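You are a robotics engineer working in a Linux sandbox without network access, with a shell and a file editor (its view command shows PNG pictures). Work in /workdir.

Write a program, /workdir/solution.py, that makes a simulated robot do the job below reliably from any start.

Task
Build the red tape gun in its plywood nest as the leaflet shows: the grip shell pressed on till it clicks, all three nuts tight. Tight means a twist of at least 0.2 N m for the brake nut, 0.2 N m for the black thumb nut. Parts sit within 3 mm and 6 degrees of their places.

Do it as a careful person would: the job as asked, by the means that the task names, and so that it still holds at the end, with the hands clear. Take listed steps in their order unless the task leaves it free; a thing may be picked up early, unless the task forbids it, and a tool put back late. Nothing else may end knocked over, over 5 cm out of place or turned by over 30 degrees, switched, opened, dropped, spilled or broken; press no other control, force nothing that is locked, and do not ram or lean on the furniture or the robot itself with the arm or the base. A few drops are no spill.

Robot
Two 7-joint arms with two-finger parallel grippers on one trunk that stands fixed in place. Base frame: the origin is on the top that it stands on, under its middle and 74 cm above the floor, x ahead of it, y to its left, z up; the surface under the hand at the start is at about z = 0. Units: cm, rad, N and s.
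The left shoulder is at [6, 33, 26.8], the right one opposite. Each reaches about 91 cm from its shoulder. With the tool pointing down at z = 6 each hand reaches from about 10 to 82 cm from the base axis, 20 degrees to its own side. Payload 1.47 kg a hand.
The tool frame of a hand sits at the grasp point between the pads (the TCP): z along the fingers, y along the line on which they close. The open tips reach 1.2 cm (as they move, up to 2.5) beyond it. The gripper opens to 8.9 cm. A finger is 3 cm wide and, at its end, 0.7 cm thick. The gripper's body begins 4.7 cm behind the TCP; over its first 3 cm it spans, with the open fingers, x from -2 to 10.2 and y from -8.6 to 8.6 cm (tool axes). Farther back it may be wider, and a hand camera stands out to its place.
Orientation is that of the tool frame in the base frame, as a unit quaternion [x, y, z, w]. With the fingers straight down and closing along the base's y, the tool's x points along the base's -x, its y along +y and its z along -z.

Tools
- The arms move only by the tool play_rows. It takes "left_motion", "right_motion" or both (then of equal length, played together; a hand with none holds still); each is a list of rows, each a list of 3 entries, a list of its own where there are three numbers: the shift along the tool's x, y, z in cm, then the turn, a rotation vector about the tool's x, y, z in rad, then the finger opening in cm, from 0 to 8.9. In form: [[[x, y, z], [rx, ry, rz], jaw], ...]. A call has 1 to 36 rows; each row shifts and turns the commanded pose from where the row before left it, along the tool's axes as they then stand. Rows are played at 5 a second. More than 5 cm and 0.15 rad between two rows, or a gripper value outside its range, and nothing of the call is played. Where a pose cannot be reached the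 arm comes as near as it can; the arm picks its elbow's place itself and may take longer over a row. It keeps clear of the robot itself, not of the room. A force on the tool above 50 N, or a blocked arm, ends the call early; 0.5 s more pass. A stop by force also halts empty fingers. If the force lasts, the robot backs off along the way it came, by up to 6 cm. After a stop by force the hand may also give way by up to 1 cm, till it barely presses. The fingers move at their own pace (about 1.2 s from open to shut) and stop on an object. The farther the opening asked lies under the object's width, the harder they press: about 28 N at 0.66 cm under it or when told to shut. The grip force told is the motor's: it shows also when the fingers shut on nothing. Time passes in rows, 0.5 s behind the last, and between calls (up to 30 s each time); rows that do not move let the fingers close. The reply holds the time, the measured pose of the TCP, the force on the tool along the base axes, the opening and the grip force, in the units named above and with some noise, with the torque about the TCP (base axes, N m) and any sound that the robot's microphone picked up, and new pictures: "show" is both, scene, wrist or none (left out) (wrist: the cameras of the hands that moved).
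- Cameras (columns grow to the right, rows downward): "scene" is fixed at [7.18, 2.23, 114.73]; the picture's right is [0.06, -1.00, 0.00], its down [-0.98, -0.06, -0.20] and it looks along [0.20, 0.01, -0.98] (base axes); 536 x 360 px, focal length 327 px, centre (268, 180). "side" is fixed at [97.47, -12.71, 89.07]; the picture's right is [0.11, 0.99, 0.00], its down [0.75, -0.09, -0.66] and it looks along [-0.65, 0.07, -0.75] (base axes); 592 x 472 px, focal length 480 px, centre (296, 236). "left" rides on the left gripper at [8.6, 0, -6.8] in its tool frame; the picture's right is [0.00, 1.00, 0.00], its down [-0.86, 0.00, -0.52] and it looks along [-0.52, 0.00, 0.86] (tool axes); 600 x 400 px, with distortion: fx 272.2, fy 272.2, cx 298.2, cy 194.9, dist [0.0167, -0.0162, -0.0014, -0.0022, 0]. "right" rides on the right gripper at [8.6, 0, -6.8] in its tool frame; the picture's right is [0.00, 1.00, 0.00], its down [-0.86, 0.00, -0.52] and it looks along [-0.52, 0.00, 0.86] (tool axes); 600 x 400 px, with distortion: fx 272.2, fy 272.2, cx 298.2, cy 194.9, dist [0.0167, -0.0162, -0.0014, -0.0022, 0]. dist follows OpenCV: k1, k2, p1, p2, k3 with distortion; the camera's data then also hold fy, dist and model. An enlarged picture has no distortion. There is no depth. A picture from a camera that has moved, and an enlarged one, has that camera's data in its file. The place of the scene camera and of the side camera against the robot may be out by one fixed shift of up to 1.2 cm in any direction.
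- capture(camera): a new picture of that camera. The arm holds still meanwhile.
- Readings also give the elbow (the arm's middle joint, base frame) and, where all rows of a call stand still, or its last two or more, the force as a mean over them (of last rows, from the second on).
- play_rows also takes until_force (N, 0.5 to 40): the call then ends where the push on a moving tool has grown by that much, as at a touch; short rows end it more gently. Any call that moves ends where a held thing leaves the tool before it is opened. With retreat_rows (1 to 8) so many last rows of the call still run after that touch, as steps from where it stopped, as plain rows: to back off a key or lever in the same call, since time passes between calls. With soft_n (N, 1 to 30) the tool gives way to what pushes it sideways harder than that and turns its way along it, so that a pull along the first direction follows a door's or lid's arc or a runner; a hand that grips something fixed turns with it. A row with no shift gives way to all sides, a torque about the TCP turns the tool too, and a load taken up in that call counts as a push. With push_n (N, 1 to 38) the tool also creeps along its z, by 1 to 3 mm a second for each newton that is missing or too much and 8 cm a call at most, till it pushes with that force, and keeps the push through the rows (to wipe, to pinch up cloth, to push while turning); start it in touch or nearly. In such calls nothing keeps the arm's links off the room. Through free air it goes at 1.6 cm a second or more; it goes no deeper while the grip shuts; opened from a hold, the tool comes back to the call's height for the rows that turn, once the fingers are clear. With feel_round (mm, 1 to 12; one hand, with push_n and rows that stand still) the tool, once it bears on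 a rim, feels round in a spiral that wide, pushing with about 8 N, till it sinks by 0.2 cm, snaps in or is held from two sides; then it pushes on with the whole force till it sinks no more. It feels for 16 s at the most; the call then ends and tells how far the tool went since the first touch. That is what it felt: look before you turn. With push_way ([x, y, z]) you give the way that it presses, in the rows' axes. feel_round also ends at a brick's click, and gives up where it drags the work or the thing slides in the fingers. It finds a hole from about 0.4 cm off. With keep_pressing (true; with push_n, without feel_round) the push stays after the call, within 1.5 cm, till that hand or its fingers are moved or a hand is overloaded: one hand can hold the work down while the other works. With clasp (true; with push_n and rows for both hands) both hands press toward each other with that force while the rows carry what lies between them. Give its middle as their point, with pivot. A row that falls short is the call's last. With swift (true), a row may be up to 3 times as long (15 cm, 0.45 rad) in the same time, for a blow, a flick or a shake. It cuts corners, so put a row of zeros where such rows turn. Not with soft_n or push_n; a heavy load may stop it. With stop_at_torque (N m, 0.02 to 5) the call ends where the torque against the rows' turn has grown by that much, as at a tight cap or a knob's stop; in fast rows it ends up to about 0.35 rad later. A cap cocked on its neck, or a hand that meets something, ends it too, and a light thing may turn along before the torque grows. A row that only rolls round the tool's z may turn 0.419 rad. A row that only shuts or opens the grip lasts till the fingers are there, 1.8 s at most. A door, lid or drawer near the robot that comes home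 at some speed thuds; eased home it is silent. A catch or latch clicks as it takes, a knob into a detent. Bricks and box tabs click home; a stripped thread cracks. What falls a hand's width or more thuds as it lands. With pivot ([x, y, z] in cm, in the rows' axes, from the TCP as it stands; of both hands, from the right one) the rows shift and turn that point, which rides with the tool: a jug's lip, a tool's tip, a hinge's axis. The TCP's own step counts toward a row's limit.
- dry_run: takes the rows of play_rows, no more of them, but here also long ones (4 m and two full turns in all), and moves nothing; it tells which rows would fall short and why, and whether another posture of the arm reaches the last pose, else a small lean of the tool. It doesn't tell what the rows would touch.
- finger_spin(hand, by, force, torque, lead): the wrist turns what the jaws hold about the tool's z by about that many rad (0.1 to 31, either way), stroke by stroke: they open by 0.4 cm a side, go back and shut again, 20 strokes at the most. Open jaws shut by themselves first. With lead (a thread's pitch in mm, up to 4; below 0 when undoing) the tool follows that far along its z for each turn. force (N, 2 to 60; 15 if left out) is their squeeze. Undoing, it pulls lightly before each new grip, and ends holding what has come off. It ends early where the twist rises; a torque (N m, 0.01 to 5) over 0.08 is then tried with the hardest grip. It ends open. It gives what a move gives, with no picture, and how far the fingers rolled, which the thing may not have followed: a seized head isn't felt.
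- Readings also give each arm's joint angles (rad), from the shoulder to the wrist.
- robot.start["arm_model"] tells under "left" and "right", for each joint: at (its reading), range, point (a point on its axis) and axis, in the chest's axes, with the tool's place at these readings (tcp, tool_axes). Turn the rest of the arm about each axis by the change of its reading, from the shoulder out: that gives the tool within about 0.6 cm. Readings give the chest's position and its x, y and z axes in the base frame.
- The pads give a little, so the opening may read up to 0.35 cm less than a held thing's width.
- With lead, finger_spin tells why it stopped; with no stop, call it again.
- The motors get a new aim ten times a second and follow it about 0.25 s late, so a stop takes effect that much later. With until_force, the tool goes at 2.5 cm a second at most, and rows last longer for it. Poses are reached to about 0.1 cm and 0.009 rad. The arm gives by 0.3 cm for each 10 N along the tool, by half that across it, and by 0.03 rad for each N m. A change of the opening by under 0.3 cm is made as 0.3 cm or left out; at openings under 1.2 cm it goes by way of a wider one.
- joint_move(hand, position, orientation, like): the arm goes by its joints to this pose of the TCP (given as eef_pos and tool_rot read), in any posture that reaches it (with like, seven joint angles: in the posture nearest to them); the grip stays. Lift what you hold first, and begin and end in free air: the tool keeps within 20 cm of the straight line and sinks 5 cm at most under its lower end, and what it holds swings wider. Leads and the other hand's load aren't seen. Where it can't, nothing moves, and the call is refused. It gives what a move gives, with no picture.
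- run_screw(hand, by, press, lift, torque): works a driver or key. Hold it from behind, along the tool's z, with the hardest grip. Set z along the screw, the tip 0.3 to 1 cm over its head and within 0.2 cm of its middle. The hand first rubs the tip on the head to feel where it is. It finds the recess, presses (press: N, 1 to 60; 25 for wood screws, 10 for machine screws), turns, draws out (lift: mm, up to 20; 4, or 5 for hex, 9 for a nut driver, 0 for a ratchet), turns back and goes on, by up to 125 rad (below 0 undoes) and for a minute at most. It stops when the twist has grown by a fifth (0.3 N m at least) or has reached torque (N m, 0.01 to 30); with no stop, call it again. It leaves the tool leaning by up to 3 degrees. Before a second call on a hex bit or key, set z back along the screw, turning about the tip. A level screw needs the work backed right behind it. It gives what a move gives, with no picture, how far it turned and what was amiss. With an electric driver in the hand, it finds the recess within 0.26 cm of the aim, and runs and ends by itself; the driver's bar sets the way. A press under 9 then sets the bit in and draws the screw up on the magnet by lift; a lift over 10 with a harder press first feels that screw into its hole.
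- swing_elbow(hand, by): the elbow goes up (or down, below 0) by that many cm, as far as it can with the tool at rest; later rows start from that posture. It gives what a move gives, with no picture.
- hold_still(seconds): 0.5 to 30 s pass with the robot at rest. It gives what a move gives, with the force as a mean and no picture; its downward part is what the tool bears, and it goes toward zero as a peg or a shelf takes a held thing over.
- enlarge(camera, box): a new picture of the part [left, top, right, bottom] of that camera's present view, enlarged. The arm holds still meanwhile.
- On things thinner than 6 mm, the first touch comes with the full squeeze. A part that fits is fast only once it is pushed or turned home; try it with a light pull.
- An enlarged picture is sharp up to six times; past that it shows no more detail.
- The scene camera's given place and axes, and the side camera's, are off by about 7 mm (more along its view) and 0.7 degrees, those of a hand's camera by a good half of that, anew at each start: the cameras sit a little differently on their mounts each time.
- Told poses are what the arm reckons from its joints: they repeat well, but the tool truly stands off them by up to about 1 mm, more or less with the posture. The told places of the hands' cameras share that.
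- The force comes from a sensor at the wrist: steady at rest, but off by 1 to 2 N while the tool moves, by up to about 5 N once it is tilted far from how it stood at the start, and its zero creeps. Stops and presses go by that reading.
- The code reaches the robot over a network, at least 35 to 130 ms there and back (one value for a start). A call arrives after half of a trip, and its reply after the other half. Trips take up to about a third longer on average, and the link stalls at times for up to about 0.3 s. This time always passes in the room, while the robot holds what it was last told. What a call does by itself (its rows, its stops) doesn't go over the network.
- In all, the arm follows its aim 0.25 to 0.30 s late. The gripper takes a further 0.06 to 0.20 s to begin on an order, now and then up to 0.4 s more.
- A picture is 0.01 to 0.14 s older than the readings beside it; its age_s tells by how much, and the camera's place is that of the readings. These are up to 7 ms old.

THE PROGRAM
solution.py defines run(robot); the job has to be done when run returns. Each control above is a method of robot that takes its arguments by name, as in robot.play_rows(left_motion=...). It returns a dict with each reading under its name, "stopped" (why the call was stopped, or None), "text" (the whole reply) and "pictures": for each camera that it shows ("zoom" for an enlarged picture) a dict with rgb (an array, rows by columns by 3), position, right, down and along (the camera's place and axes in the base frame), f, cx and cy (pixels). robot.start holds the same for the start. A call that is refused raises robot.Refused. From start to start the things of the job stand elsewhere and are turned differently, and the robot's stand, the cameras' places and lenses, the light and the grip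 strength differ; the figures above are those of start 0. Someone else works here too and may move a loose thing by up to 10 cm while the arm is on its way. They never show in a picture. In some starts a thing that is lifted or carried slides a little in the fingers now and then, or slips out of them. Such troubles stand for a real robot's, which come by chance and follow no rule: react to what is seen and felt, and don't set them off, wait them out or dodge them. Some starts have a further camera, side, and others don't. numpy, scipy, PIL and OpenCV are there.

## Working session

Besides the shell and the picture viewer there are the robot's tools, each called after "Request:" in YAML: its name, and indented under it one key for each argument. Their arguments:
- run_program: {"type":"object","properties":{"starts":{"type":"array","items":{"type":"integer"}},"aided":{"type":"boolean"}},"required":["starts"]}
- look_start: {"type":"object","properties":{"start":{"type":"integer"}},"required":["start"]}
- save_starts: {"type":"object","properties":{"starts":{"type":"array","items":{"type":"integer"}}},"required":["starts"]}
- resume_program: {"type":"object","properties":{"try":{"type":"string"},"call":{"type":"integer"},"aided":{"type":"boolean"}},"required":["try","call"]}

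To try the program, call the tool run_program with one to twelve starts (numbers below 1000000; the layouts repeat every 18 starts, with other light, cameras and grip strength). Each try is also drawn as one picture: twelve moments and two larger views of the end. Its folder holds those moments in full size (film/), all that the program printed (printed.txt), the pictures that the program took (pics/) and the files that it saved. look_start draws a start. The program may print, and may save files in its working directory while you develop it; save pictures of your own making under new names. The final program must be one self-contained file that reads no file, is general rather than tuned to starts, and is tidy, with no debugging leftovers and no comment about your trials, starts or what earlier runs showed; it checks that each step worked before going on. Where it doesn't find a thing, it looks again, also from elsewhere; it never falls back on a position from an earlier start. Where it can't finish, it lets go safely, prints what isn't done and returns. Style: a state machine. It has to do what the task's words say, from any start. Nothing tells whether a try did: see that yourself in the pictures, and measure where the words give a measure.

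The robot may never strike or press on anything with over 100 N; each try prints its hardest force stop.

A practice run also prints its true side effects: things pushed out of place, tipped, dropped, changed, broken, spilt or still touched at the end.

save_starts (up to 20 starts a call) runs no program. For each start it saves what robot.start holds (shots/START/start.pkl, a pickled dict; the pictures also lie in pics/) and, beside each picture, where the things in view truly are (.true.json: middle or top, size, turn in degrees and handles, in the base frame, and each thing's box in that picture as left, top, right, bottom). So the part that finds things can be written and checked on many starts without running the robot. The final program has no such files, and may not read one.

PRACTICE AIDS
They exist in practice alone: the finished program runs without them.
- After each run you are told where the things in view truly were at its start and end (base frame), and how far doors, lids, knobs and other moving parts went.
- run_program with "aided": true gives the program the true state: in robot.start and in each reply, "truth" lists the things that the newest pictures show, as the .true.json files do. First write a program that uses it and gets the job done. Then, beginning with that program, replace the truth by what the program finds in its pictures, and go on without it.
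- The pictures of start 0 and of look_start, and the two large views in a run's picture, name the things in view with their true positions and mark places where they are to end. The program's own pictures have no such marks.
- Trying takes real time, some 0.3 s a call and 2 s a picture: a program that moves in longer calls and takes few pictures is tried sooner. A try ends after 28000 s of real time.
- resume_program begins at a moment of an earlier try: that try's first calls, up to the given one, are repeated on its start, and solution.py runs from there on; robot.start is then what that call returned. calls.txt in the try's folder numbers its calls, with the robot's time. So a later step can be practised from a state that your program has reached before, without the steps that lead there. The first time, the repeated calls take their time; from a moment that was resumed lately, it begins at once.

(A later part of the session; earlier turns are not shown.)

```bash
cd /workdir && ls && ls dev dev/src && wc -l dev/src/*.py
```

```text
all_truth.txt
dev
pics
runs
shots
show.py
solution.py
start0
dev:
big.pkl
build.py
cams9.pkl
exp
kin_test.py
lib.py
logger.py
m_frame.py
m_frame2.py
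m_frame3.py
m_frame4.py
m_p2.py
m_parts.py
mains
meas.py
mont.py
pio.py
poses.pkl
rv.py
src
src_016
stats.py
sv.py
t_big.py
t_frame.py
t_parts.py
t_plan.py
t_seed.py
t_stats.py
t_sum.py
x0.py
xf.npy
xf2.npy

dev/src:
10_geom.py
20_frame.py
25_parts.py
30_view.py
35_fit.py
37_search.py
40_arm.py
50_bench.py
55_grasp.py
60_finder.py
70_job.py
  221 dev/src/10_geom.py
   45 dev/src/20_frame.py
  245 dev/src/25_parts.py
  158 dev/src/30_view.py
   38 dev/src/35_fit.py
  105 dev/src/37_search.py
  163 dev/src/40_arm.py
  132 dev/src/50_bench.py
  128 dev/src/55_grasp.py
  189 dev/src/60_finder.py
  498 dev/src/70_job.py
 1922 total
```

```bash
cd /workdir && cat dev/src/70_job.py
```

```text
# ---------------------------------------------------------------- the job, as a state machine

HOVER = 7.0
MOST_TROUBLES, MOST_APPROACHES, MOST_REMEDIES = 8, 14, 3
IN_HAND = (0.12, 0.04, 0.04, 0.008, 0.02, 0.015)
SLID_IN_HAND = (0.6, 0.06, 0.6, 0.02, 0.25, 0.03)
ON_PIN = (0.08, 0.08, 0.3, 0.02, 0.02, 0.15)
SNAP_FORCE, NUDGE_FORCE, NUT_TORQUE = 46.0, 8.0, 0.32
THREAD_LENGTH = 0.55


@dataclass
class Step:
    """A part's seat in the frame's axes and the height of its underside when it first meets the frame.

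    straddle is the opening at which the fingertips can press on the part; a nut has a pitch (mm).
    """
    kind: Kind
    seat: np.ndarray
    entry: float
    straddle: float = 0.0
    pitch: float = 0.0

    @property
    def height(self):
        return self.seat[2, 3]

    @property
    def is_fastened(self):
        return self.kind is SHELL or self.pitch > 0.0


def on_pins(pins, height):
    return shift(*pins[0], height) @ turn(z=math.atan2(*np.subtract(pins[1], pins[0])[::-1]))


STEPS = (
    Step(SHELL, shift(*GRIP_MIDDLE, GRIP_TOP + 0.05), 3.5),
    Step(WIPER, on_pins(WIPER_PINS, NEST_TOP - 0.05), THIN_PIN_TOP),
    Step(GUIDE, on_pins(GUIDE_PINS, FRAME_TOP), THIN_PIN_TOP),
    Step(ROLLER, shift(*ROLLER_PIN, FRAME_TOP), ROLLER_PIN_TOP, 1.2),
    *(Step(SLEEVE, shift(*post, FRAME_TOP), POST_TOP, 0.9) for post in POSTS),
    Step(PLATE, shift(*ROLLER_PIN, 6.4), POST_TOP, 1.5),
    *(Step(THUMB_NUT, shift(*post, 6.7), POST_TOP, pitch=1.0) for post in POSTS),
    Step(PAD, shift(*SPINDLE, FRAME_TOP), SPINDLE_TOP, 1.5),
    Step(HUB, shift(*SPINDLE, 1.6), SPINDLE_TOP, 1.3),
    Step(ROLL, shift(*SPINDLE, 1.75), 4.55),
    Step(SPRING, shift(*SPINDLE, 5.6), SPINDLE_TOP, 1.05),
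    Step(WASHER, shift(*SPINDLE, 6.8), SPINDLE_TOP, 1.2),
    Step(BRAKE_NUT, shift(*SPINDLE, 7.2), SPINDLE_TOP, pitch=1.25),
)


def around(thing, margin):
    return np.vstack([thing.corners + margin * way for way in (*np.eye(3), *-np.eye(3))])


class Job:
    """Each state is a method that gives the next state.

    Once:      start, find_frame, calibrate, take_stock
    Each part: choose_part, (seek), approach, locate, grasp, (set_down), carry, align, engage, lower, let_go,
               inspect, (snap, tighten, loosen, nudge)
    Otherwise: recover, give_up, finish, report
    """

    def __init__(self, robot):
        self.robot, self.bench = robot, Bench(robot)
        self.finder = Finder(self.bench)
        self.is_stocked, self.done, self.doubts = False, 0, []
        self.arm = self.pick = self.landing = self.after_grasp = None
        self.begin_step(None)

    def begin_step(self, part):
        self.part, self.failed_picks = part, []
        self.troubles = self.approaches = self.remedies = 0
        self.is_placed = self.is_fast = False

    @property
    def step(self):
        return STEPS[self.done]

    @property
    def frame(self):
        return self.finder.frame

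    @property
    def seat(self):
        return self.frame.where @ self.landing.where

    # ---- getting to know the bench

    def start(self):
        for arm in self.bench.arms:
            arm.follow([shift(-3.0, 0.0, HIGH_HEIGHT - arm.tool[2, 3]) @ arm.tool])
        return self.find_frame

    def find_frame(self):
        self.finder.find_frame(self.troubles)
        return self.calibrate

    def calibrate(self):
        for arm in self.bench.by_nearness(self.frame.centre):
            if not arm.calibrated:
                self.finder.calibrate(arm, self.troubles)
        return self.take_stock

    def take_stock(self):
        self.finder.take_stock()
        if self.finder.missing() and self.finder.rounds < 3:
            return self.take_stock
        self.is_stocked = True
        return self.choose_part

    # ---- fetching a part

    def choose_part(self):
        if self.done == len(STEPS):
            return self.finish
        self.begin_step(next((part for part in self.finder.loose if part.kind is self.step.kind), None))
        return self.approach if self.part else self.seek

    def seek(self):
        """Look for a part that is not where it was, or that has not shown yet."""
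        finder, kind = self.finder, self.step.kind
        if not self.part:
            finder.take_stock()
            self.part = next((part for part in finder.loose if part.kind is kind), None)
        elif not finder.find_again(self.part):
            raise Trouble(f"the {kind.name} was not found again")
        if not self.part:
            raise Trouble(f"the {kind.name} was not found")
        self.is_placed = False
        return self.approach

    def seatings(self, arm, pick):
        rests = turned_alike(self.step.kind, self.frame.where @ self.step.seat) if pick.grip.exact else ()
        return landings(self.bench, arm, self.part, pick.grip, pick.hold, rests, MOST_DROP)

    def plans(self):
        """Picks, each with its arm and the state to follow it: straight to the seat, or by way of the table."""
        part = self.part
        arms = self.bench.by_nearness(part.centre, self.frame.centre)
        options = functools.lru_cache(maxsize=None)(functools.partial(picks, self.bench, part=part))

        def rests(tilts):
            return lambda _, pick: table_rest(part.kind, pick.grip, pick.hold, tilts) is not None

        stages = ((self.carry, self.seatings, SLOPES[:1]), (self.set_down, rests(STANDING_UP), SLOPES),
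                  (self.carry, self.seatings, SLOPES[1:]), (self.set_down, rests(LYING_DOWN), SLOPES))
        for state, suits, choices in stages:
            for slopes, arm in itertools.product(choices, arms):
                untried = (pick for pick in options(arm, slopes=slopes) if not self.has_failed(pick))
                for pick in itertools.islice((pick for pick in untried if suits(arm, pick)), 4):
                    yield arm, pick, state

    def has_failed(self, pick):
        return any(distance(pick.tool, tool) < 0.4 and angle_between(pick.tool, tool) < 0.2
                   for tool in self.failed_picks)

    def approach(self):
        self.approaches += 1
        if self.approaches > MOST_APPROACHES:
            return self.give_up
        for arm, pick, state in self.plans():
            self.bench.call_on(arm)
            arm.jaw = pick.opening
            if self.bench.travel(arm, shift(z=HOVER) @ pick.tool, [pick.tool]):
                self.arm, self.pick, self.after_grasp, self.is_placed = arm, pick, state, False
                self.part.where = pick.tool @ pick.hold
                return self.locate
        self.failed_picks.clear()
        raise Trouble(f"no hand can take the {self.part.kind.name}")

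    def clear_height(self):
        """How far above its grasp the hand's tips are clear of the part."""
        tips = Thing(gripper(round(self.pick.opening, 1)), self.pick.tool).corners[:, 2].min()
        return self.part.corners[:, 2].max() + 1.0 - tips

    def locate(self):
        """Look at the part from the hover and again from just above it: it may have been moved."""
        arm, part = self.arm, self.part
        for is_near in (False, True):
            if is_near:
                arm.move([shift(z=self.clear_height()) @ self.pick.tool])
            view = self.bench.view(arm, around(part, 1.2))
            where, score = fit(part.kind, part.where, [view], STANDING, (0.3, 0.2, 0.1, 0.05, 0.03))
            if score < 0.5 * part.kind.clarity:
                return self.seek
            part.where, old = where, self.pick
            self.pick = plan_pick(self.bench, arm, part, where, old.grip, old.tilt, old.aside, margin=0.1)
            if not self.pick:
                self.pick = old
                self.failed_picks.append(old.tool)
                return self.approach
        return self.grasp

    def check_grip(self):
        if not self.is_gripping():
            raise Trouble(f"the {self.part.kind.name} is not between the fingers")

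    def is_gripping(self):
        return -0.45 < self.arm.width - self.pick.grip.width < 0.25

    def grasp(self):
        arm, part, pick = self.arm, self.part, self.pick
        self.failed_picks.append(pick.tool)
        arm.move([shift(z=self.clear_height() - 0.5) @ pick.tool])
        arm.follow([pick.tool], step=0.4, until_force=5.0)
        missed = place(inverse(arm.tool), pick.tool[:3, 3])
        if np.linalg.norm(missed) > 0.3:
            raise Trouble(f"the fingers met something on their way to the {part.kind.name}")
        pick.hold = shift(missed[0], 0.0, missed[2]) @ pick.hold
        arm.set_jaw(0.0)
        self.check_grip()
        self.failed_picks.pop()
        arm.load, arm.hold, arm.heard = part, pick.hold, ""
        arm.rise(HOVER)
        return self.after_grasp

    def sight_load(self):
        """See how the part lies in the hand, where it may have slid; gives the view and whether it was seen."""
        self.check_grip()
        arm, part = self.arm, self.part
        view = self.bench.view(arm, np.vstack([around(part, 0.8), part.corners - 2.0 * UP]))
        expected = arm.tool @ self.pick.hold
        where, score = fit(part.kind, expected, [view], IN_HAND, (0.12, 0.07, 0.04, 0.025), arm.tool)
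        slid, better = fit(part.kind, expected, [view], SLID_IN_HAND, (0.4, 0.25, 0.12, 0.07, 0.04, 0.025), arm.tool)
        is_seen = max(score, better) > 0.4 * part.kind.clarity
        if is_seen and better > score + 0.08:
            where, self.pick.hold = slid, inverse(arm.tool) @ slid
        if is_seen:
            arm.hold, part.where = inverse(arm.tool) @ where, where
        return view, is_seen

    def release(self):
        self.arm.load = None
        self.arm.set_jaw(self.pick.grip.width + RELEASE_PLAY)
        self.arm.rise(HOVER)

    def put_aside(self):
        """Leave the part on a free spot of the table, upright if the hold allows it; false if there is no way."""
        bench, arm, part, grip = self.bench, self.arm, self.part, self.pick.grip
        self.sight_load()
        (_, right), (_, left) = self.finder.area
        spots = bench.free_spots(arm, ((14.0, right + 6.0), (58.0, left - 6.0)), part.kind.radius, self.frame.centre)
        for tilts in (STANDING_UP, LYING_DOWN):
            rest = table_rest(part.kind, grip, arm.hold, tilts)
            for spot in spots[:12] if rest is not None else ():
                rests = [shift(*spot) @ turn(z=yaw) @ rest for yaw in np.arange(16) * FULL_TURN / 16]
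                for landing in landings(bench, arm, part, grip, arm.hold, rests, MOST_DROP_ON_TABLE)[:2]:
                    tool = shift(z=landing.drop) @ landing.where @ inverse(arm.hold)
                    if bench.travel(arm, shift(z=1.5) @ tool, [tool]):
                        arm.follow([shift(z=-0.1) @ tool], step=0.2, until_force=3.0)
                        self.release()
                        part.where = landing.where
                        return True
        return False

    def set_down(self):
        """Put the part down, to take it anew."""
        if not self.put_aside():
            raise Trouble(f"there is no free spot for the {self.part.kind.name}")
        return self.approach

    # ---- putting a part on

    def carry(self):
        arm = self.arm
        for landing in self.seatings(arm, self.pick)[:6]:
            tool = landing.where @ inverse(arm.hold)
            hover = shift(z=self.step.entry + 2.0 - self.step.height) @ tool
            if self.bench.travel(arm, hover, [shift(z=landing.drop) @ tool]):
                self.landing = Landing(inverse(self.frame.where) @ landing.where, landing.drop)
                return self.align
        return self.set_down

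    def align(self):
        """Bring the part just above its pin, by pictures of both: the frame has play in its pocket."""
        arm, entry = self.arm, self.step.entry
        for gaps in ((1.2, 0.7), (0.3,)):
            close, is_seen = self.sight_load()
            if not is_seen:
                raise Trouble(f"the {self.part.kind.name} does not show as it should in the hand")
            self.finder.follow_frame([close, self.bench.view(arm, self.frame.corners)])
            for gap in gaps:
                arm.move([shift(z=entry + gap - self.seat[2, 3]) @ self.seat @ inverse(arm.hold)])
        return self.engage

    def sink(self, underside, step, force):
        """Move the part straight toward this height till it meets something; gives the height reached."""
        arm = self.arm
        arm.follow([shift(z=underside - (arm.aim @ arm.hold)[2, 3]) @ arm.aim], step=step, until_force=force)
        self.check_grip()
        return self.part.where[2, 3]

    def engage(self):
        step = self.step
        if self.sink(max(step.height, step.entry - 0.7), 0.15, 3.5) > step.entry - 0.3:
            self.arm.feel_for_hole(3.0)
        self.sight_load()
        if self.part.where[2, 3] > step.entry - 0.3 or lean(self.part.where) > 0.15:
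            raise Trouble(f"the {step.kind.name} did not go on")
        return self.lower

    def lower(self):
        """Take the part down as far as the fingers can go; it may catch where a thread ends."""
        step = self.step
        goal = step.height + (THREAD_LENGTH if step.pitch else self.landing.drop)
        for attempt in range(4):
            reached = self.sink(goal, 0.3, 5.0)
            if reached < goal + (0.6 if step.is_fastened else 0.3) or attempt == 3:
                break
            if attempt == 2:
                self.arm.feel_for_hole(1.5)
            else:
                self.sink(min(step.entry - 0.3, reached + 0.3), 0.3, 5.0)
        return self.let_go

    def let_go(self):
        self.is_placed = True
        self.release()
        return self.inspect

    # ---- checking a part, and making it fast

    def sight_placed(self):
        """Find the part at any height on its pin, from two sides or more; false if it is not there."""
        part, step, seat = self.part, self.step, self.seat
        part.where, toward = seat, heading(self.arm.tool)
        points = np.vstack([around(part, 1.2), part.corners + (step.entry - step.height) * UP])
        views = []
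        for sides in ((0.0, 1.6), (-1.6, 0.8)):
            looks = (self.bench.look(self.arm, points, 8.0 + np.ptp(points[:, 2]) / 2, toward + side, 0.66)
                     for side in sides)
            views += filter(None, looks)
            trials = [(0.0, None)]
            for above in np.arange(0.0, step.entry - step.height + 0.1, 0.45):
                where, score = fit(part.kind, shift(z=above) @ seat, views, ON_PIN, (0.2, 0.1, 0.05, 0.03))
                if np.linalg.norm((where - seat)[:2, 3]) < 0.4 and where[2, 3] > seat[2, 3] - 0.3:
                    trials.append((score * (0.9 if above else 1.0), where))
            score, where = max(trials, key=lambda trial: trial[0])
            if score > 0.45 * part.kind.clarity:
                part.where = where
                return True
        return False

    def inspect(self):
        step = self.step
        if not self.sight_placed() and not self.is_fast:
            return self.seek
        is_home = self.part.where[2, 3] < self.seat[2, 3] + 0.25 and lean(self.part.where) < 0.08
        if is_home and self.is_fast == step.is_fastened:
            return self.next_part
        self.remedies += 1
        if self.remedies > MOST_REMEDIES and self.is_fast:
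            self.doubts.append(f"the {step.kind.name} is fast, but seems to sit too high")
            return self.next_part
        if step.pitch:
            return self.give_up if self.remedies > MOST_REMEDIES else self.loosen if self.is_fast else self.tighten
        if self.remedies > MOST_REMEDIES:
            self.remedies = 0
            return self.approach
        return self.snap if step.kind is SHELL else self.nudge

    def go_above(self, tools, opening):
        """Take the hand above the handiest of these poses; gives that pose."""
        bench, arm = self.bench, self.arm
        arm.jaw = opening
        tools = [tool for tool in tools if is_likely_in_reach(arm, tool)]
        for tool in sorted(tools, key=lambda tool: strain(bench, arm, tool, opening, (self.part,)))[:4]:
            above = self.step.entry + 1.5 + fingertip(opening) - tool[2, 3]
            if bench.travel(arm, shift(z=max(2.5, above)) @ tool, [tool]):
                return tool
        raise Trouble(f"the hand found no way to the {self.part.kind.name}")

    def touch_top(self, along, force):
        """Bring the fingertips down on the part, along from its grip, till they push with this force."""
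        part, step = self.part, self.step
        spot = part.kind.grips[0].axes[:2, 3] + (0.0, along)
        top = place(part.where, (*spot, 2 * part.kind.middle[2])) + fingertip(step.straddle) * UP
        ways = [heading(self.seat @ grip.axes) for grip in part.kind.grips if grip.exact]
        tool = self.go_above([pointing_down(top, way) for way in ways], step.straddle)
        self.arm.follow([shift(z=self.seat[2, 3] - part.where[2, 3] - 0.2) @ tool], step=0.25, until_force=force)

    def nudge(self):
        self.touch_top(0.0, NUDGE_FORCE)
        self.arm.rise(HOVER)
        return self.inspect

    def snap(self):
        """Press on the shell ever harder till it clicks: in its middle, or else over one of its studs."""
        arm = self.arm
        self.touch_top((0.0, 3.0, -3.0)[self.remedies - 1], 5.0)
        arm.heard = "" if self.is_fast else arm.heard
        for _ in range(14):
            if "snap" in arm.heard or arm.force[2] > SNAP_FORCE:
                break
            deeper = min(0.3, 0.035 * (SNAP_FORCE + 1.5 - arm.force[2]))
            arm.play([shift(*(0.01 * arm.force[:2]), -deeper) @ arm.aim] * 3)
        self.is_fast = self.is_fast or "snap" in arm.heard
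        arm.rise(HOVER)
        return self.inspect

    def straddle_nut(self):
        """Set the open fingers round the nut on its thread; gives the tool's pose."""
        grip = self.part.kind.grips[0]
        tcp = place(self.part.where, grasp_of(grip)[:3, 3]) + 0.15 * UP
        tool = self.go_above([pointing_down(tcp, way) for way in np.arange(12) * FULL_TURN / 12], grip.width + 1.2)
        self.arm.follow([tool], step=0.4, until_force=5.0)
        if distance(self.arm.tool, tool) > 0.4:
            raise Trouble(f"the fingers met something on their way to the {self.part.kind.name}")
        return tool

    def tighten(self):
        arm, step = self.arm, self.step
        tool = self.straddle_nut()
        lowest = tool[2, 3] + self.seat[2, 3] - self.part.where[2, 3] + 0.2
        for _ in range(5):
            reply = arm.read(self.robot.finger_spin(hand=arm.hand, by=20.0, force=20.0, torque=NUT_TORQUE,
                                                    lead=step.pitch))
            self.is_fast = "rose to the torque" in (reply["stopped"] or "")
            if self.is_fast:
                break
            arm.move([pointing_down((*tool[:2, 3], max(lowest, arm.tool[2, 3])), heading(arm.tool))])
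        arm.rise(HOVER)
        return self.inspect

    def loosen(self):
        """Back off a nut that got tight before it was home, so that it can start afresh."""
        self.straddle_nut()
        self.is_fast = False
        self.arm.read(self.robot.finger_spin(hand=self.arm.hand, by=-12.0, force=40.0, lead=-self.step.pitch))
        self.arm.set_jaw(self.arm.jaw)
        self.arm.rise(HOVER)
        return self.inspect

    def next_part(self):
        self.finder.loose.remove(self.part)
        self.part.where = self.seat
        self.done += 1
        return self.choose_part

    # ---- troubles, and the end

    def after_trouble(self, state, trouble):
        print(f"Trouble in {state.__name__}: {trouble}")
        self.troubles += 1
        if state in (self.give_up, self.finish):
            return self.finish if state == self.give_up else self.report
        if self.troubles > MOST_TROUBLES:
            return self.give_up
        return self.recover if self.is_stocked else state

    def recover(self):
        """Lift the hand clear, and go on from what it holds."""
        arm = self.bench.working
        if arm.load and self.is_gripping():
            arm.rise(3.0)
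            return self.carry if self.troubles % 2 else self.set_down
        if arm.load:
            arm.load.where, arm.load = shift(z=-arm.load.corners[:, 2].min()) @ arm.load.where, None
        arm.set_jaw(max(arm.jaw, self.pick.opening if self.pick else 0.0))
        arm.rise(max(0.0, min(HOVER, CRUISE_HEIGHT - arm.tool[2, 3])))
        return self.inspect if self.is_placed else self.seek

    def give_up(self):
        """Put down what is held, where it does no harm."""
        arm = self.bench.working
        if arm and arm.load:
            arm.follow([shift(z=HOVER) @ arm.tool], step=1.0)
            if not (self.is_gripping() and self.put_aside()):
                arm.follow([shift(z=-arm.load.corners[:, 2].min()) @ arm.tool], step=0.5, until_force=4.0)
                self.release()
        return self.finish

    def finish(self):
        for arm in self.bench.arms:
            self.bench.park(arm)
        return self.report

    def report(self):
        missing = [step.kind.name for step in STEPS[self.done:]]
        print(f"Not done, still to fit: {', '.join(missing)}." if missing else "The tape gun is built.")
        for doubt in self.doubts:
            print(f"In doubt: {doubt}.")


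def run(robot):
    job = Job(robot)
    state = job.start
    while state:
        try:
            state = state()
        except (Trouble, robot.Refused) as trouble:
            state = job.after_trouble(state, trouble)
```

```bash
cd /workdir && cat dev/src/10_geom.py dev/src/20_frame.py dev/src/25_parts.py
```

```text
import functools
import itertools
import math
from dataclasses import dataclass

import cv2
import numpy as np
from scipy.optimize import least_squares
from scipy.spatial.transform import Rotation

UP = np.array([0.0, 0.0, 1.0])
FULL_TURN = 2 * math.pi


# ---------------------------------------------------------------- poses (4 x 4 matrices, cm)

def pose(rotation=None, position=(0.0, 0.0, 0.0)):
    result = np.eye(4)
    if rotation is not None:
        result[:3, :3] = rotation
    result[:3, 3] = position
    return result


def shift(x=0.0, y=0.0, z=0.0):
    return pose(None, (x, y, z))


def turn(x=0.0, y=0.0, z=0.0):
    return pose(cv2.Rodrigues(np.array([x, y, z], float))[0])


def twist(values):
    """The pose of three shifts and a rotation vector."""
    return shift(*values[:3]) @ turn(*values[3:6])


def inverse(a):
    return pose(a[:3, :3].T, -a[:3, :3].T @ a[:3, 3])


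def place(a, points):
    return np.asarray(points, float) @ a[:3, :3].T + a[:3, 3]


def rotation_between(a, b):
    """The rotation vector from pose a to pose b, in a's axes."""
    return Rotation.from_matrix(a[:3, :3].T @ b[:3, :3]).as_rotvec()


def angle_between(a, b):
    return float(np.linalg.norm(rotation_between(a, b)))


def distance(a, b):
    return float(np.linalg.norm(a[:3, 3] - b[:3, 3]))


def blend(a, b, share):
    turned = a @ turn(*(share * rotation_between(a, b)))
    return pose(turned[:3, :3], (1 - share) * a[:3, 3] + share * b[:3, 3])


def in_steps(waypoints, step, swing):
    """The poses after the first waypoint, at most step and swing apart."""
    poses = []
    for a, b in zip(waypoints, waypoints[1:]):
        count = math.ceil(max(distance(a, b) / step, angle_between(a, b) / swing, 1e-6))
        poses += [blend(a, b, (index + 1) / count) for index in range(count)]
    return poses


def heading(a):
    return math.atan2(a[1, 0], a[0, 0])


def wrap(angle):
    return (angle + math.pi) % FULL_TURN - math.pi


def lean(a):
    """How far a pose's z is off the vertical."""
    return math.acos(min(1.0, max(-1.0, a[2, 2])))


def unit(vectors):
    vectors = np.asarray(vectors, float)
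    return vectors / np.maximum(np.linalg.norm(vectors, axis=-1, keepdims=True), 1e-9)


def ring(centre, radius, count=16):
    angles = np.arange(count) * FULL_TURN / count
    return np.asarray(centre, float) + radius * np.c_[np.cos(angles), np.sin(angles)]


def rectangle(x0, x1, y0, y1):
    return np.array([[x0, y0], [x1, y0], [x1, y1], [x0, y1]], float)


def stadium(half_span, radius, count=7):
    """The outline round two circles at y = +-half_span."""
    angles = np.linspace(0, math.pi, count)
    end = np.c_[radius * np.cos(angles), half_span + radius * np.sin(angles)]
    return np.vstack([end, -end])


def strip(a, b, width):
    """The outline of a wall from a to b."""
    a, b = np.asarray(a, float), np.asarray(b, float)
    side = unit([a[1] - b[1], b[0] - a[0]]) * width / 2
    return np.array([a - side, b - side, b + side, a + side])


def at_height(outline, z):
    return np.c_[outline, np.full(len(outline), z)]


# ---------------------------------------------------------------- shapes

class Shape:
    """A rigid thing: edges that a camera can see, and convex blocks that hide and collide."""

    def __init__(self, spacing=0.25):
        self.spacing = spacing
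        self.points = np.zeros((0, 3))
        self.tangents = np.zeros((0, 3))
        self.red = np.zeros(0, bool)
        self.rod_points = np.zeros((0, 4))
        self.planes = np.zeros((0, 1, 4))
        self.hulls = []
        self.corners = np.zeros((0, 3))
        self.skin = np.zeros((0, 3))

    def _add_edge(self, points, tangents):
        self.points = np.vstack([self.points, points])
        self.tangents = np.vstack([self.tangents, unit(tangents)])
        self.red = np.r_[self.red, np.zeros(len(points), bool)]
        return self

    def mark_red(self):
        """The edges so far run anticlockwise round a red face."""
        self.red[:] = True
        return self

    def _steps(self, length, least=1):
        count = max(least, round(length / self.spacing))
        return (np.arange(count) + 0.5) / count

    def line(self, a, b):
        a, b = np.asarray(a, float), np.asarray(b, float)
        steps = self._steps(np.linalg.norm(b - a))[:, None]
        return self._add_edge(a + steps * (b - a), np.tile(b - a, (len(steps), 1)))

    def path(self, outline, z, closed=True):
        corners = at_height(outline, z)
        for a, b in list(zip(corners, np.roll(corners, -1, 0)))[:None if closed else -1]:
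            self.line(a, b)
        return self

    def circle(self, centre, radius, z, start=0.0, sweep=FULL_TURN):
        angles = start + sweep * self._steps(radius * sweep, round(2 * sweep))
        outward = np.c_[np.cos(angles), np.sin(angles)]
        return self._add_edge(at_height(np.asarray(centre) + radius * outward, z),
                              at_height(outward[:, ::-1] * [-1, 1], 0.0))

    def rod(self, centre, radius, z0, z1):
        """The two sides of an upright cylinder, whose places depend on the viewer."""
        heights = z0 + (z1 - z0) * self._steps((z1 - z0) / 1.5)
        rows = [[*centre, z, side * radius] for z in heights for side in (-1, 1)]
        self.rod_points = np.vstack([self.rod_points, rows])
        return self

    def block(self, outline, z0, z1):
        """An upright convex prism; the outline runs anticlockwise."""
        outline = np.asarray(outline, float)
        normals = unit((np.roll(outline, -1, 0) - outline)[:, ::-1] * [1, -1])
        sides = np.c_[normals, np.zeros(len(outline)), -(normals * outline).sum(1)]
        planes = np.vstack([sides, [0, 0, 1, -z1], [0, 0, -1, z0]])
        faces = max(len(planes), self.planes.shape[1])
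        self.planes = np.array([np.resize(block, (faces, 4)) for block in (*self.planes, planes)])
        bottom, top = at_height(outline, z0), at_height(outline, z1)
        self.hulls.append(np.vstack([bottom, top]))
        self.corners = np.vstack(self.hulls)
        for a, b in (*zip(top, bottom), *zip(top, np.roll(top, 1, 0))):
            count = math.ceil(np.linalg.norm(b - a) / max(0.8, 2 * self.spacing))
            self.skin = np.vstack([self.skin, np.linspace(a, b, count, endpoint=False)])
        return self

    def cylinder(self, centre, radius, z0, z1):
        self.circle(centre, radius, z0).circle(centre, radius, z1).rod(centre, radius, z0, z1)
        return self.block(ring(centre, radius), z0, z1)

    def inside(self):
        """Some points spread through the blocks."""
        points = np.random.default_rng(0).uniform(self.corners.min(0), self.corners.max(0), (3000, 3))
        return points[self.gap(points) < -0.02][:80]

    def edges(self, eye):
        """Edge points, tangents and red marks for a viewer at eye, hidden ones included."""
        axis, radius = self.rod_points[:, :3], self.rod_points[:, 3:]
        toward = (eye - axis) * [1, 1, 0]
        sine = np.clip(radius / np.maximum(np.linalg.norm(toward, axis=1, keepdims=True), 1e-6), -1, 1)
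        toward = unit(toward)
        sides = axis + radius * (sine * toward + np.sqrt(1 - sine ** 2) * np.cross(UP, toward))
        return (np.vstack([self.points, sides]), np.vstack([self.tangents, np.tile(UP, (len(sides), 1))]),
                np.r_[self.red, np.zeros(len(sides), bool)])

    def hides(self, points, eye, margin=-0.015):
        """Which points lie behind one of the blocks, grown by margin, as seen from eye."""
        normals, offsets = self.planes[..., :3], self.planes[..., 3:] - margin
        near = normals @ points.T + offsets
        change = near - (normals @ eye)[..., None] - offsets
        share = near / np.where(np.abs(change) < 1e-9, 1e-9, change)
        enter = np.where(change > -1e-9, share, 0.0).max(1)
        leave = np.where(change > -1e-9, 1.0, share).min(1)
        return (np.maximum(enter, 0.0) < np.minimum(leave, 1.0)).any(0)

    def gap(self, points):
        """For each point, no more than its distance from the blocks; negative inside."""
        return (self.planes[..., :3] @ points.T + self.planes[..., 3:]).max(1).min(0)


# ---------------------------------------------------------------- the frame and its nest
# The frame's axes: the origin is on the table under the spindle, y runs along the grip, z is up.

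FRAME_TOP = 1.2
NEST_TOP = 1.4
NEST_OUTLINE = rectangle(-4.97, 14.78, -8.88, 20.25)
GRIP_MIDDLE, GRIP_TOP = (1.2, 12.5), 2.6
SPINDLE, SPINDLE_TOP = (0.0, 0.0), 9.0
POSTS, POST_TOP = ((6.4, 6.2), (8.2, -3.6)), 7.9
ROLLER_PIN, ROLLER_PIN_TOP = (9.2, 1.2), 7.0
GUIDE_PINS, WIPER_PINS, THIN_PIN_TOP = ((8.4, 4.6), (10.6, 3.8)), ((10.8, -1.4), (11.4, -3.0)), 5.2
FRAME_OUTLINE = np.array([
    [2.09, -1.62], [6.33, -2.4], [6.86, -2.72], [7.22, -4.11], [7.64, -4.55], [8.26, -4.7], [11.69, -4.06],
    [12.26, -3.68], [12.51, -3.08], [11.7, 3.85], [11.52, 4.35], [11.01, 4.82], [7.46, 6.85], [6.81, 7.31],
    [3.02, 8.26]])


def frame_shape():
    shape = Shape(0.2)
    shape.path(FRAME_OUTLINE, FRAME_TOP, closed=False).line((-0.07, 7.09, FRAME_TOP), (-0.8, 2.53, FRAME_TOP))
    shape.circle(SPINDLE, 2.57, FRAME_TOP, 1.95, 3.55).mark_red()
    for a, b in zip(FRAME_OUTLINE[:-1], FRAME_OUTLINE[1:]):
        beside = 0.3 * unit([b[1] - a[1], a[0] - b[0]])
        shape.block(strip(a + beside, b + beside, 0.36), 1.0, NEST_TOP)
    shape.path(stadium(4.13, 1.57, 13) + GRIP_MIDDLE, GRIP_TOP)
    shape.block(stadium(4.1, 1.6) + GRIP_MIDDLE, FRAME_TOP, GRIP_TOP)
    for along in (-3.3, 3.3):
        stud = np.add(GRIP_MIDDLE, (0, along))
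        shape.circle(stud, 0.29, 3.48).block(ring(stud, 0.35, 8), GRIP_TOP, 3.4)
    pins = [(SPINDLE, 0.4, SPINDLE_TOP), (ROLLER_PIN, 0.3, ROLLER_PIN_TOP)]
    pins += [(post, 0.3, POST_TOP) for post in POSTS]
    pins += [(pin, 0.2, THIN_PIN_TOP) for pin in GUIDE_PINS + WIPER_PINS]
    for centre, radius, top in pins:
        shape.circle(centre, radius - 0.1, top).rod(centre, radius, FRAME_TOP + 0.2, top - 0.3)
        shape.block(ring(centre, radius, 8), FRAME_TOP, top - 0.1)
    return shape


def nest_shape():
    shape = Shape(0.5).path(NEST_OUTLINE, NEST_TOP - 0.02)
    for screw in ((9.0, -7.59), (-3.68, -7.59), (-3.68, 18.94)):
        shape.circle(screw, 0.39, NEST_TOP + 0.07)
    return shape.block(NEST_OUTLINE, 0.0, FRAME_TOP - 0.1)


# ---------------------------------------------------------------- the parts
# A part's origin is the middle of its (first) hole on its underside; z is up when it is fitted.

@dataclass(eq=False)
class Grip:
    """A way to pinch a part: the tool's axes at the point between the pads, and how far the tips go past it.

    The pads bear on the stretch bearing of the z of these axes, and may sit up to slack off along their x.
    play is how much wider the fingers come. A grip that is not exact only serves to move the part.
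    """
    axes: np.ndarray
    width: float
    depth: float
    bearing: tuple
    slack: float = 1.0
    play: float = 1.2
    exact: bool = True


@dataclass
class Colour:
    """Bounds of the hue, the saturation, the brightness, and the share of a thing that has this colour."""
    hue: tuple = (-9.0, 9.0)
    saturation: tuple = (-1.0, 9.0)
    brightness: tuple = (-9.0, 9.0)
    share: tuple = (0.4, 1.0)

    def likeness(self, view):
        result = 1.0
        for tint, (low, high) in zip(view.tints, (self.hue, self.saturation, self.brightness)):
            result = result * np.clip(0.5 + np.minimum(tint - low, high - tint) / 0.15, 0.0, 1.0)
        return result


RED = Colour((-0.8, -0.25), (0.3, 9.0))
GREEN = Colour((0.8, 2.4), (0.18, 9.0))
BLUE = Colour((2.8, 3.9), (0.15, 9.0), share=(0.1, 1.0))
YELLOW = Colour((0.2, 0.55), (0.75, 9.0), share=(0.62, 1.0))
BRASS_CORE = Colour((0.2, 0.55), (0.7, 9.0), share=(0.04, 0.6))
WOOD = Colour((-0.05, 0.3), (0.33, 0.75))
CREAM = Colour((-0.15, 0.45), (0.05, 0.33), share=(0.3, 1.0))
ANY_COLOUR = Colour()
BLACK = Colour(saturation=(-1.0, 0.3), brightness=(-9.0, -0.2))


@dataclass(eq=False)
class Kind:
    """A kind of thing.

    It looks the same after a turn by period about its z (0: after any turn), and upside down if two_way.
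    perch is the height of the rest it is supplied on; tilts are the turns about its x in which it can lie.
    clarity is the score that a right fit in a close view usually gets.
    """
    name: str
    shape: Shape
    colour: Colour = None
    period: float = FULL_TURN
    grips: tuple = ()
    two_way: bool = False
    perch: float = 0.0
    tilts: tuple = ()
    clarity: float = 0.6

    def __post_init__(self):
        low, high = self.shape.corners.min(0), self.shape.corners.max(0)
        self.middle = (low + high) / 2
        self.radius = float(np.linalg.norm(self.shape.corners - self.middle, axis=1).max())

    def resting(self, tilt=0.0, floor=0.0):
        """The pose, turned by tilt about its x, with its middle over the origin and its foot on the floor."""
        where = turn(x=tilt) @ shift(*-self.middle)
        return shift(z=floor - place(where, self.shape.corners)[:, 2].min()) @ where


@dataclass(eq=False)
class Thing:
    kind: Kind
    where: np.ndarray

    @property
    def centre(self):
        return place(self.where, self.kind.middle)

    @property
    def corners(self):
        return place(self.where, self.kind.shape.corners)


def grip_on(spot, across, width, heights, **more):
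    """A grip from above; heights are the two ends of the side that it bears on, and where the tips go."""
    low, high, tips = heights
    across, middle = unit([*across, 0.0]), (max(low, tips) + high) / 2
    axes = pose(np.c_[np.cross(UP, across), across, -UP], (*spot, middle))
    return Grip(axes, width, middle - tips, (middle - high, middle - low), **more)


def grips_round(width, heights, offset=0.0, **more):
    """Grips from every side of a round part, offset from its axis where they take its wall."""
    return tuple(grip_on(offset * way, way, width, heights, **more) for way in ring((0, 0), 1.0, 24))


def grips_across(spot, way, width, heights, **more):
    return tuple(grip_on(spot, side * np.array(way), width, heights, **more) for side in (1, -1))


def grips_by_ends(radius, height):
    """Grips for a round part that lies on its side."""
    return tuple(Grip(shift(z=height / 2) @ turn(x=side * math.pi / 2), height, radius, (-radius, radius), exact=False)
                 for side in (1, -1))


def tube_kind(name, colour, radius, hole, height, grips, **more):
    shape = Shape(min(0.2, radius / 4)).cylinder((0, 0), radius, 0.0, height)
    shape.circle((0, 0), hole, height).circle((0, 0), hole, 0.0)
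    if more.get("tilts"):
        grips += grips_by_ends(radius, height)
    return Kind(name, shape, colour, 0.0, grips, two_way=True, **more)


def nut_kind(name, colour, hole):
    outward = ring((0, 0), 1.0, 72)
    lobes = 0.07 * np.cos(np.arange(72) * FULL_TURN / 6)[:, None] * outward
    shape = Shape(0.12).path(1.19 * outward + lobes, 1.5).path(1.25 * outward + lobes, 0.34)
    shape.block(ring((0, 0), 1.17), 0.34, 1.48).block(ring((0, 0), 0.75, 8), 0.0, 0.34)
    shape.circle((0, 0), 0.75, 1.5).circle((0, 0), hole, 1.5)
    shape.circle((0, 0), 0.75, 0.0).circle((0, 0), hole, 0.0)
    grips = grips_round(2.58, (0.34, 1.5, 0.25)) + grips_by_ends(0.75, 1.5)
    return Kind(name, shape, colour, FULL_TURN / 12, grips, tilts=(math.pi / 2, math.pi))


def blade_kind(name, colour, span, bend, tip):
    """Two tubes, span apart and joined by a web, with a bent tail on the second."""
    height, shape = 5.0, Shape(0.15)
    for centre in ((0, 0), (span, 0)):
        shape.cylinder(centre, 0.55, 0.0, height).circle(centre, 0.25, height).circle(centre, 0.25, 0.0)
    root = np.array([span, 0]) + 0.53 * unit(np.subtract(bend, (span, 0)))
    for wall in (strip((0.53, 0), (span - 0.53, 0), 0.25), strip(root, bend, 0.17), strip(bend, tip, 0.17)):
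        shape.block(wall, 0.0, height)
        for z in (0.0, height):
            shape.path(wall[:2], z, closed=False).path(wall[2:], z, closed=False)
    shape.rod(tip, 0.085, 0.0, height)
    length = math.hypot(*tip)
    grips = grips_across((span / 2, 0), (0, 1), 1.1, (0.0, height, 3.0), slack=1.35 - span / 2)
    grips += grips_across(unit(tip) * (length - 0.5) / 2, tip, length + 0.6, (0.0, height, 2.2), exact=False)
    return Kind(name, shape, colour, FULL_TURN, grips, tilts=(1.57, -1.57, 1.3, -1.3, 1.84, -1.84, math.pi))


def shell_kind():
    shape = Shape(0.25).path(stadium(4.1, 1.56, 13), 1.75).path(stadium(4.1, 1.7, 13), 0.05)
    shape.block(stadium(4.1, 1.66), 0.0, 1.7)
    return Kind("grip shell", shape, BLACK, math.pi, grips_across((0, 0), (1, 0), 3.4, (0.0, 1.6, 0.4)), clarity=0.42)


def plate_kind():
    outline = np.array([
        [-3.01, 6.06], [-3.37, 5.92], [-3.68, 5.64], [-3.85, 5.28], [-3.87, 4.76], [-3.45, 2.45], [-2.92, 1.43],
        [-2.52, 0.12], [-2.4, -1.31], [-2.52, -2.5], [-2.11, -4.8], [-1.95, -5.34], [-1.55, -5.74], [-1.2, -5.87],
        [-0.79, -5.88], [2.39, -5.28], [2.69, -5.17], [3.01, -4.94], [3.26, -4.59], [3.32, -3.97], [2.56, 2.55],
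        [2.38, 3.12], [1.91, 3.59], [-2.47, 6.04], [-2.68, 6.08]])
    shape = Shape(0.2).path(outline, 0.3)
    for hole, radius in ((POSTS[0], 0.36), (POSTS[1], 0.36), (ROLLER_PIN, 0.39)):
        shape.circle(np.subtract(hole, ROLLER_PIN), radius, 0.3)
    shape.block(outline[[0, 3, 5, 6, 20, 22]], 0.0, 0.28).block(outline[[6, 8, 11, 14, 17, 19, 20]], 0.0, 0.28)
    grips = grips_across((0.2, -0.3), (0.993, 0.116), 5.4, (0.0, 0.3, -0.35), slack=0.0)
    return Kind("side plate", shape, RED, FULL_TURN, grips, perch=1.2)


def hub_kind():
    shape = Shape(0.25).circle((0, 0), 4.3, 0.15).block(ring((0, 0), 4.3), 0.0, 0.13)
    shape.cylinder((0, 0), 3.66, 0.15, 2.95).circle((0, 0), 3.52, 2.95)
    shape.circle((0, 0), 1.1, 4.0).circle((0, 0), 0.45, 4.0).rod((0, 0), 1.1, 3.0, 4.0)
    shape.block(ring((0, 0), 1.1), 2.95, 4.0)
    grips = grips_round(2.2, (3.0, 4.0, 3.15), slack=0.0) + grips_round(7.32, (0.15, 2.95, 1.6), slack=0.0)
    return Kind("tape hub", shape, BLACK, 0.0, grips, clarity=0.42)


def roll_kind():
    height, outer, inner = 4.8, ring((0, 0), 4.6), ring((0, 0), 3.87)
    shape = Shape(0.3).rod((0, 0), 4.6, 0.0, height)
    for radius in (4.6, 4.01, 3.8):
        shape.circle((0, 0), radius, height).circle((0, 0), radius, 0.0)
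    for index in range(len(outer)):
        shape.block([inner[index - 1], outer[index - 1], outer[index], inner[index]], 0.0, height)
    grips = grips_round(1.11, (0.0, height, 3.3), offset=4.05, slack=0.0)
    return Kind("tape roll", shape, BLUE, 0.0, grips, two_way=True)


def board_kind():
    outline = rectangle(-11.75, 11.75, -9.5, 9.5)
    shape = Shape(0.4).path(outline, BOARD_TOP).block(outline, 0.0, BOARD_TOP - 0.02)
    for peg in ((8.7, 6.5), (8.7, 0.5), (8.7, -5.95), (-0.3, 6.0), (1.2, -1.45), (-8.3, 0.1)):
        shape.block(ring(peg, 0.22, 6), BOARD_TOP, 2.4)
    for pedestal, radius, rim in (((-8.3, 6.0), 1.2, 1.8), ((-8.3, -5.75), 0.8, 1.1)):
        shape.block(ring(pedestal, radius, 8), BOARD_TOP, 1.75).circle(pedestal, rim, 2.2)
    return Kind("peg board", shape, WOOD, math.pi)


def plate_rest_kind():
    shape = Shape(0.4).block(rectangle(-0.4, 0.4, -2.55, 2.55), 0.0, 1.15)
    for bar in (rectangle(-3.9, 3.9, 2.55, 3.3), rectangle(-3.9, 3.9, -3.3, -2.55)):
        shape.block(bar, 0.0, 1.15)
    return Kind("plate rest", shape)


def leaflet_kind():
    """The leaflet on its stand; its own y is up and its z runs along its foot."""
    foot, top, half = (0.0, 0.1), (13.9, 26.3), 21.0
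    corners = [(*foot, -half), (*foot, half), (*top, half), (*top, -half)]
    shape = Shape(0.8).block([(0.05, 0.0), (19.3, 0.0), (14.0, 26.3)], -half, half)
    for a, b in zip(corners, corners[1:] + corners[:1]):
        shape.line(a, b)
    return Kind("leaflet", shape)


def next_bench_kind():
    """The space to keep out of on the right of this job's area, from the frame's middle: the next job stands there."""
    shape = Shape(1.0).block(rectangle(-14.0, 6.0, -100.0, -SIDEWAYS - 1.0), 0.0, 8.5)
    return Kind("next bench", shape.block(rectangle(12.0, 34.0, -100.0, -SIDEWAYS - 9.0), 0.0, 27.0))


SIDEWAYS = 49.0
LYING = (math.pi / 2, 1.19)
BOARD_TOP = 1.0
SHELL = shell_kind()
WIPER = blade_kind("tape wiper", GREEN, 1.709, (3.73, -0.24), (6.17, 0.04))
GUIDE = blade_kind("tape guide", ANY_COLOUR, 2.341, (3.39, -0.76), (3.91, -1.73))
ROLLER = tube_kind("rubber roller", ANY_COLOUR, 1.4, 0.35, 5.0, grips_round(2.8, (0.0, 5.0, 3.0), play=1.0), tilts=LYING)
SLEEVE = tube_kind("spacer sleeve", CREAM, 0.65, 0.35, 5.2, grips_round(1.3, (0.0, 5.2, 3.2)), tilts=LYING)
PLATE = plate_kind()
THUMB_NUT = nut_kind("black thumb nut", BRASS_CORE, 0.33)
PAD = tube_kind("brake pad", CREAM, 1.8, 0.45, 0.4, grips_round(3.6, (0.0, 0.4, -0.2)), perch=1.8)
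HUB = hub_kind()
ROLL = roll_kind()
SPRING = tube_kind("brake spring", ANY_COLOUR, 0.68, 0.52, 1.2, grips_round(1.36, (0.0, 1.2, 0.2)),
                   tilts=LYING[:1], clarity=0.5)
WASHER = tube_kind("brass washer", YELLOW, 1.1, 0.45, 0.4, grips_round(2.2, (0.0, 0.4, -0.2)), perch=1.8)
BRAKE_NUT = nut_kind("brake nut", YELLOW, 0.43)
FRAME = Kind("frame", frame_shape(), RED)
NEST = Kind("nest", nest_shape())
BOARD = board_kind()
PLATE_REST = plate_rest_kind()
LEAFLET = leaflet_kind()
NEXT_BENCH = next_bench_kind()
```

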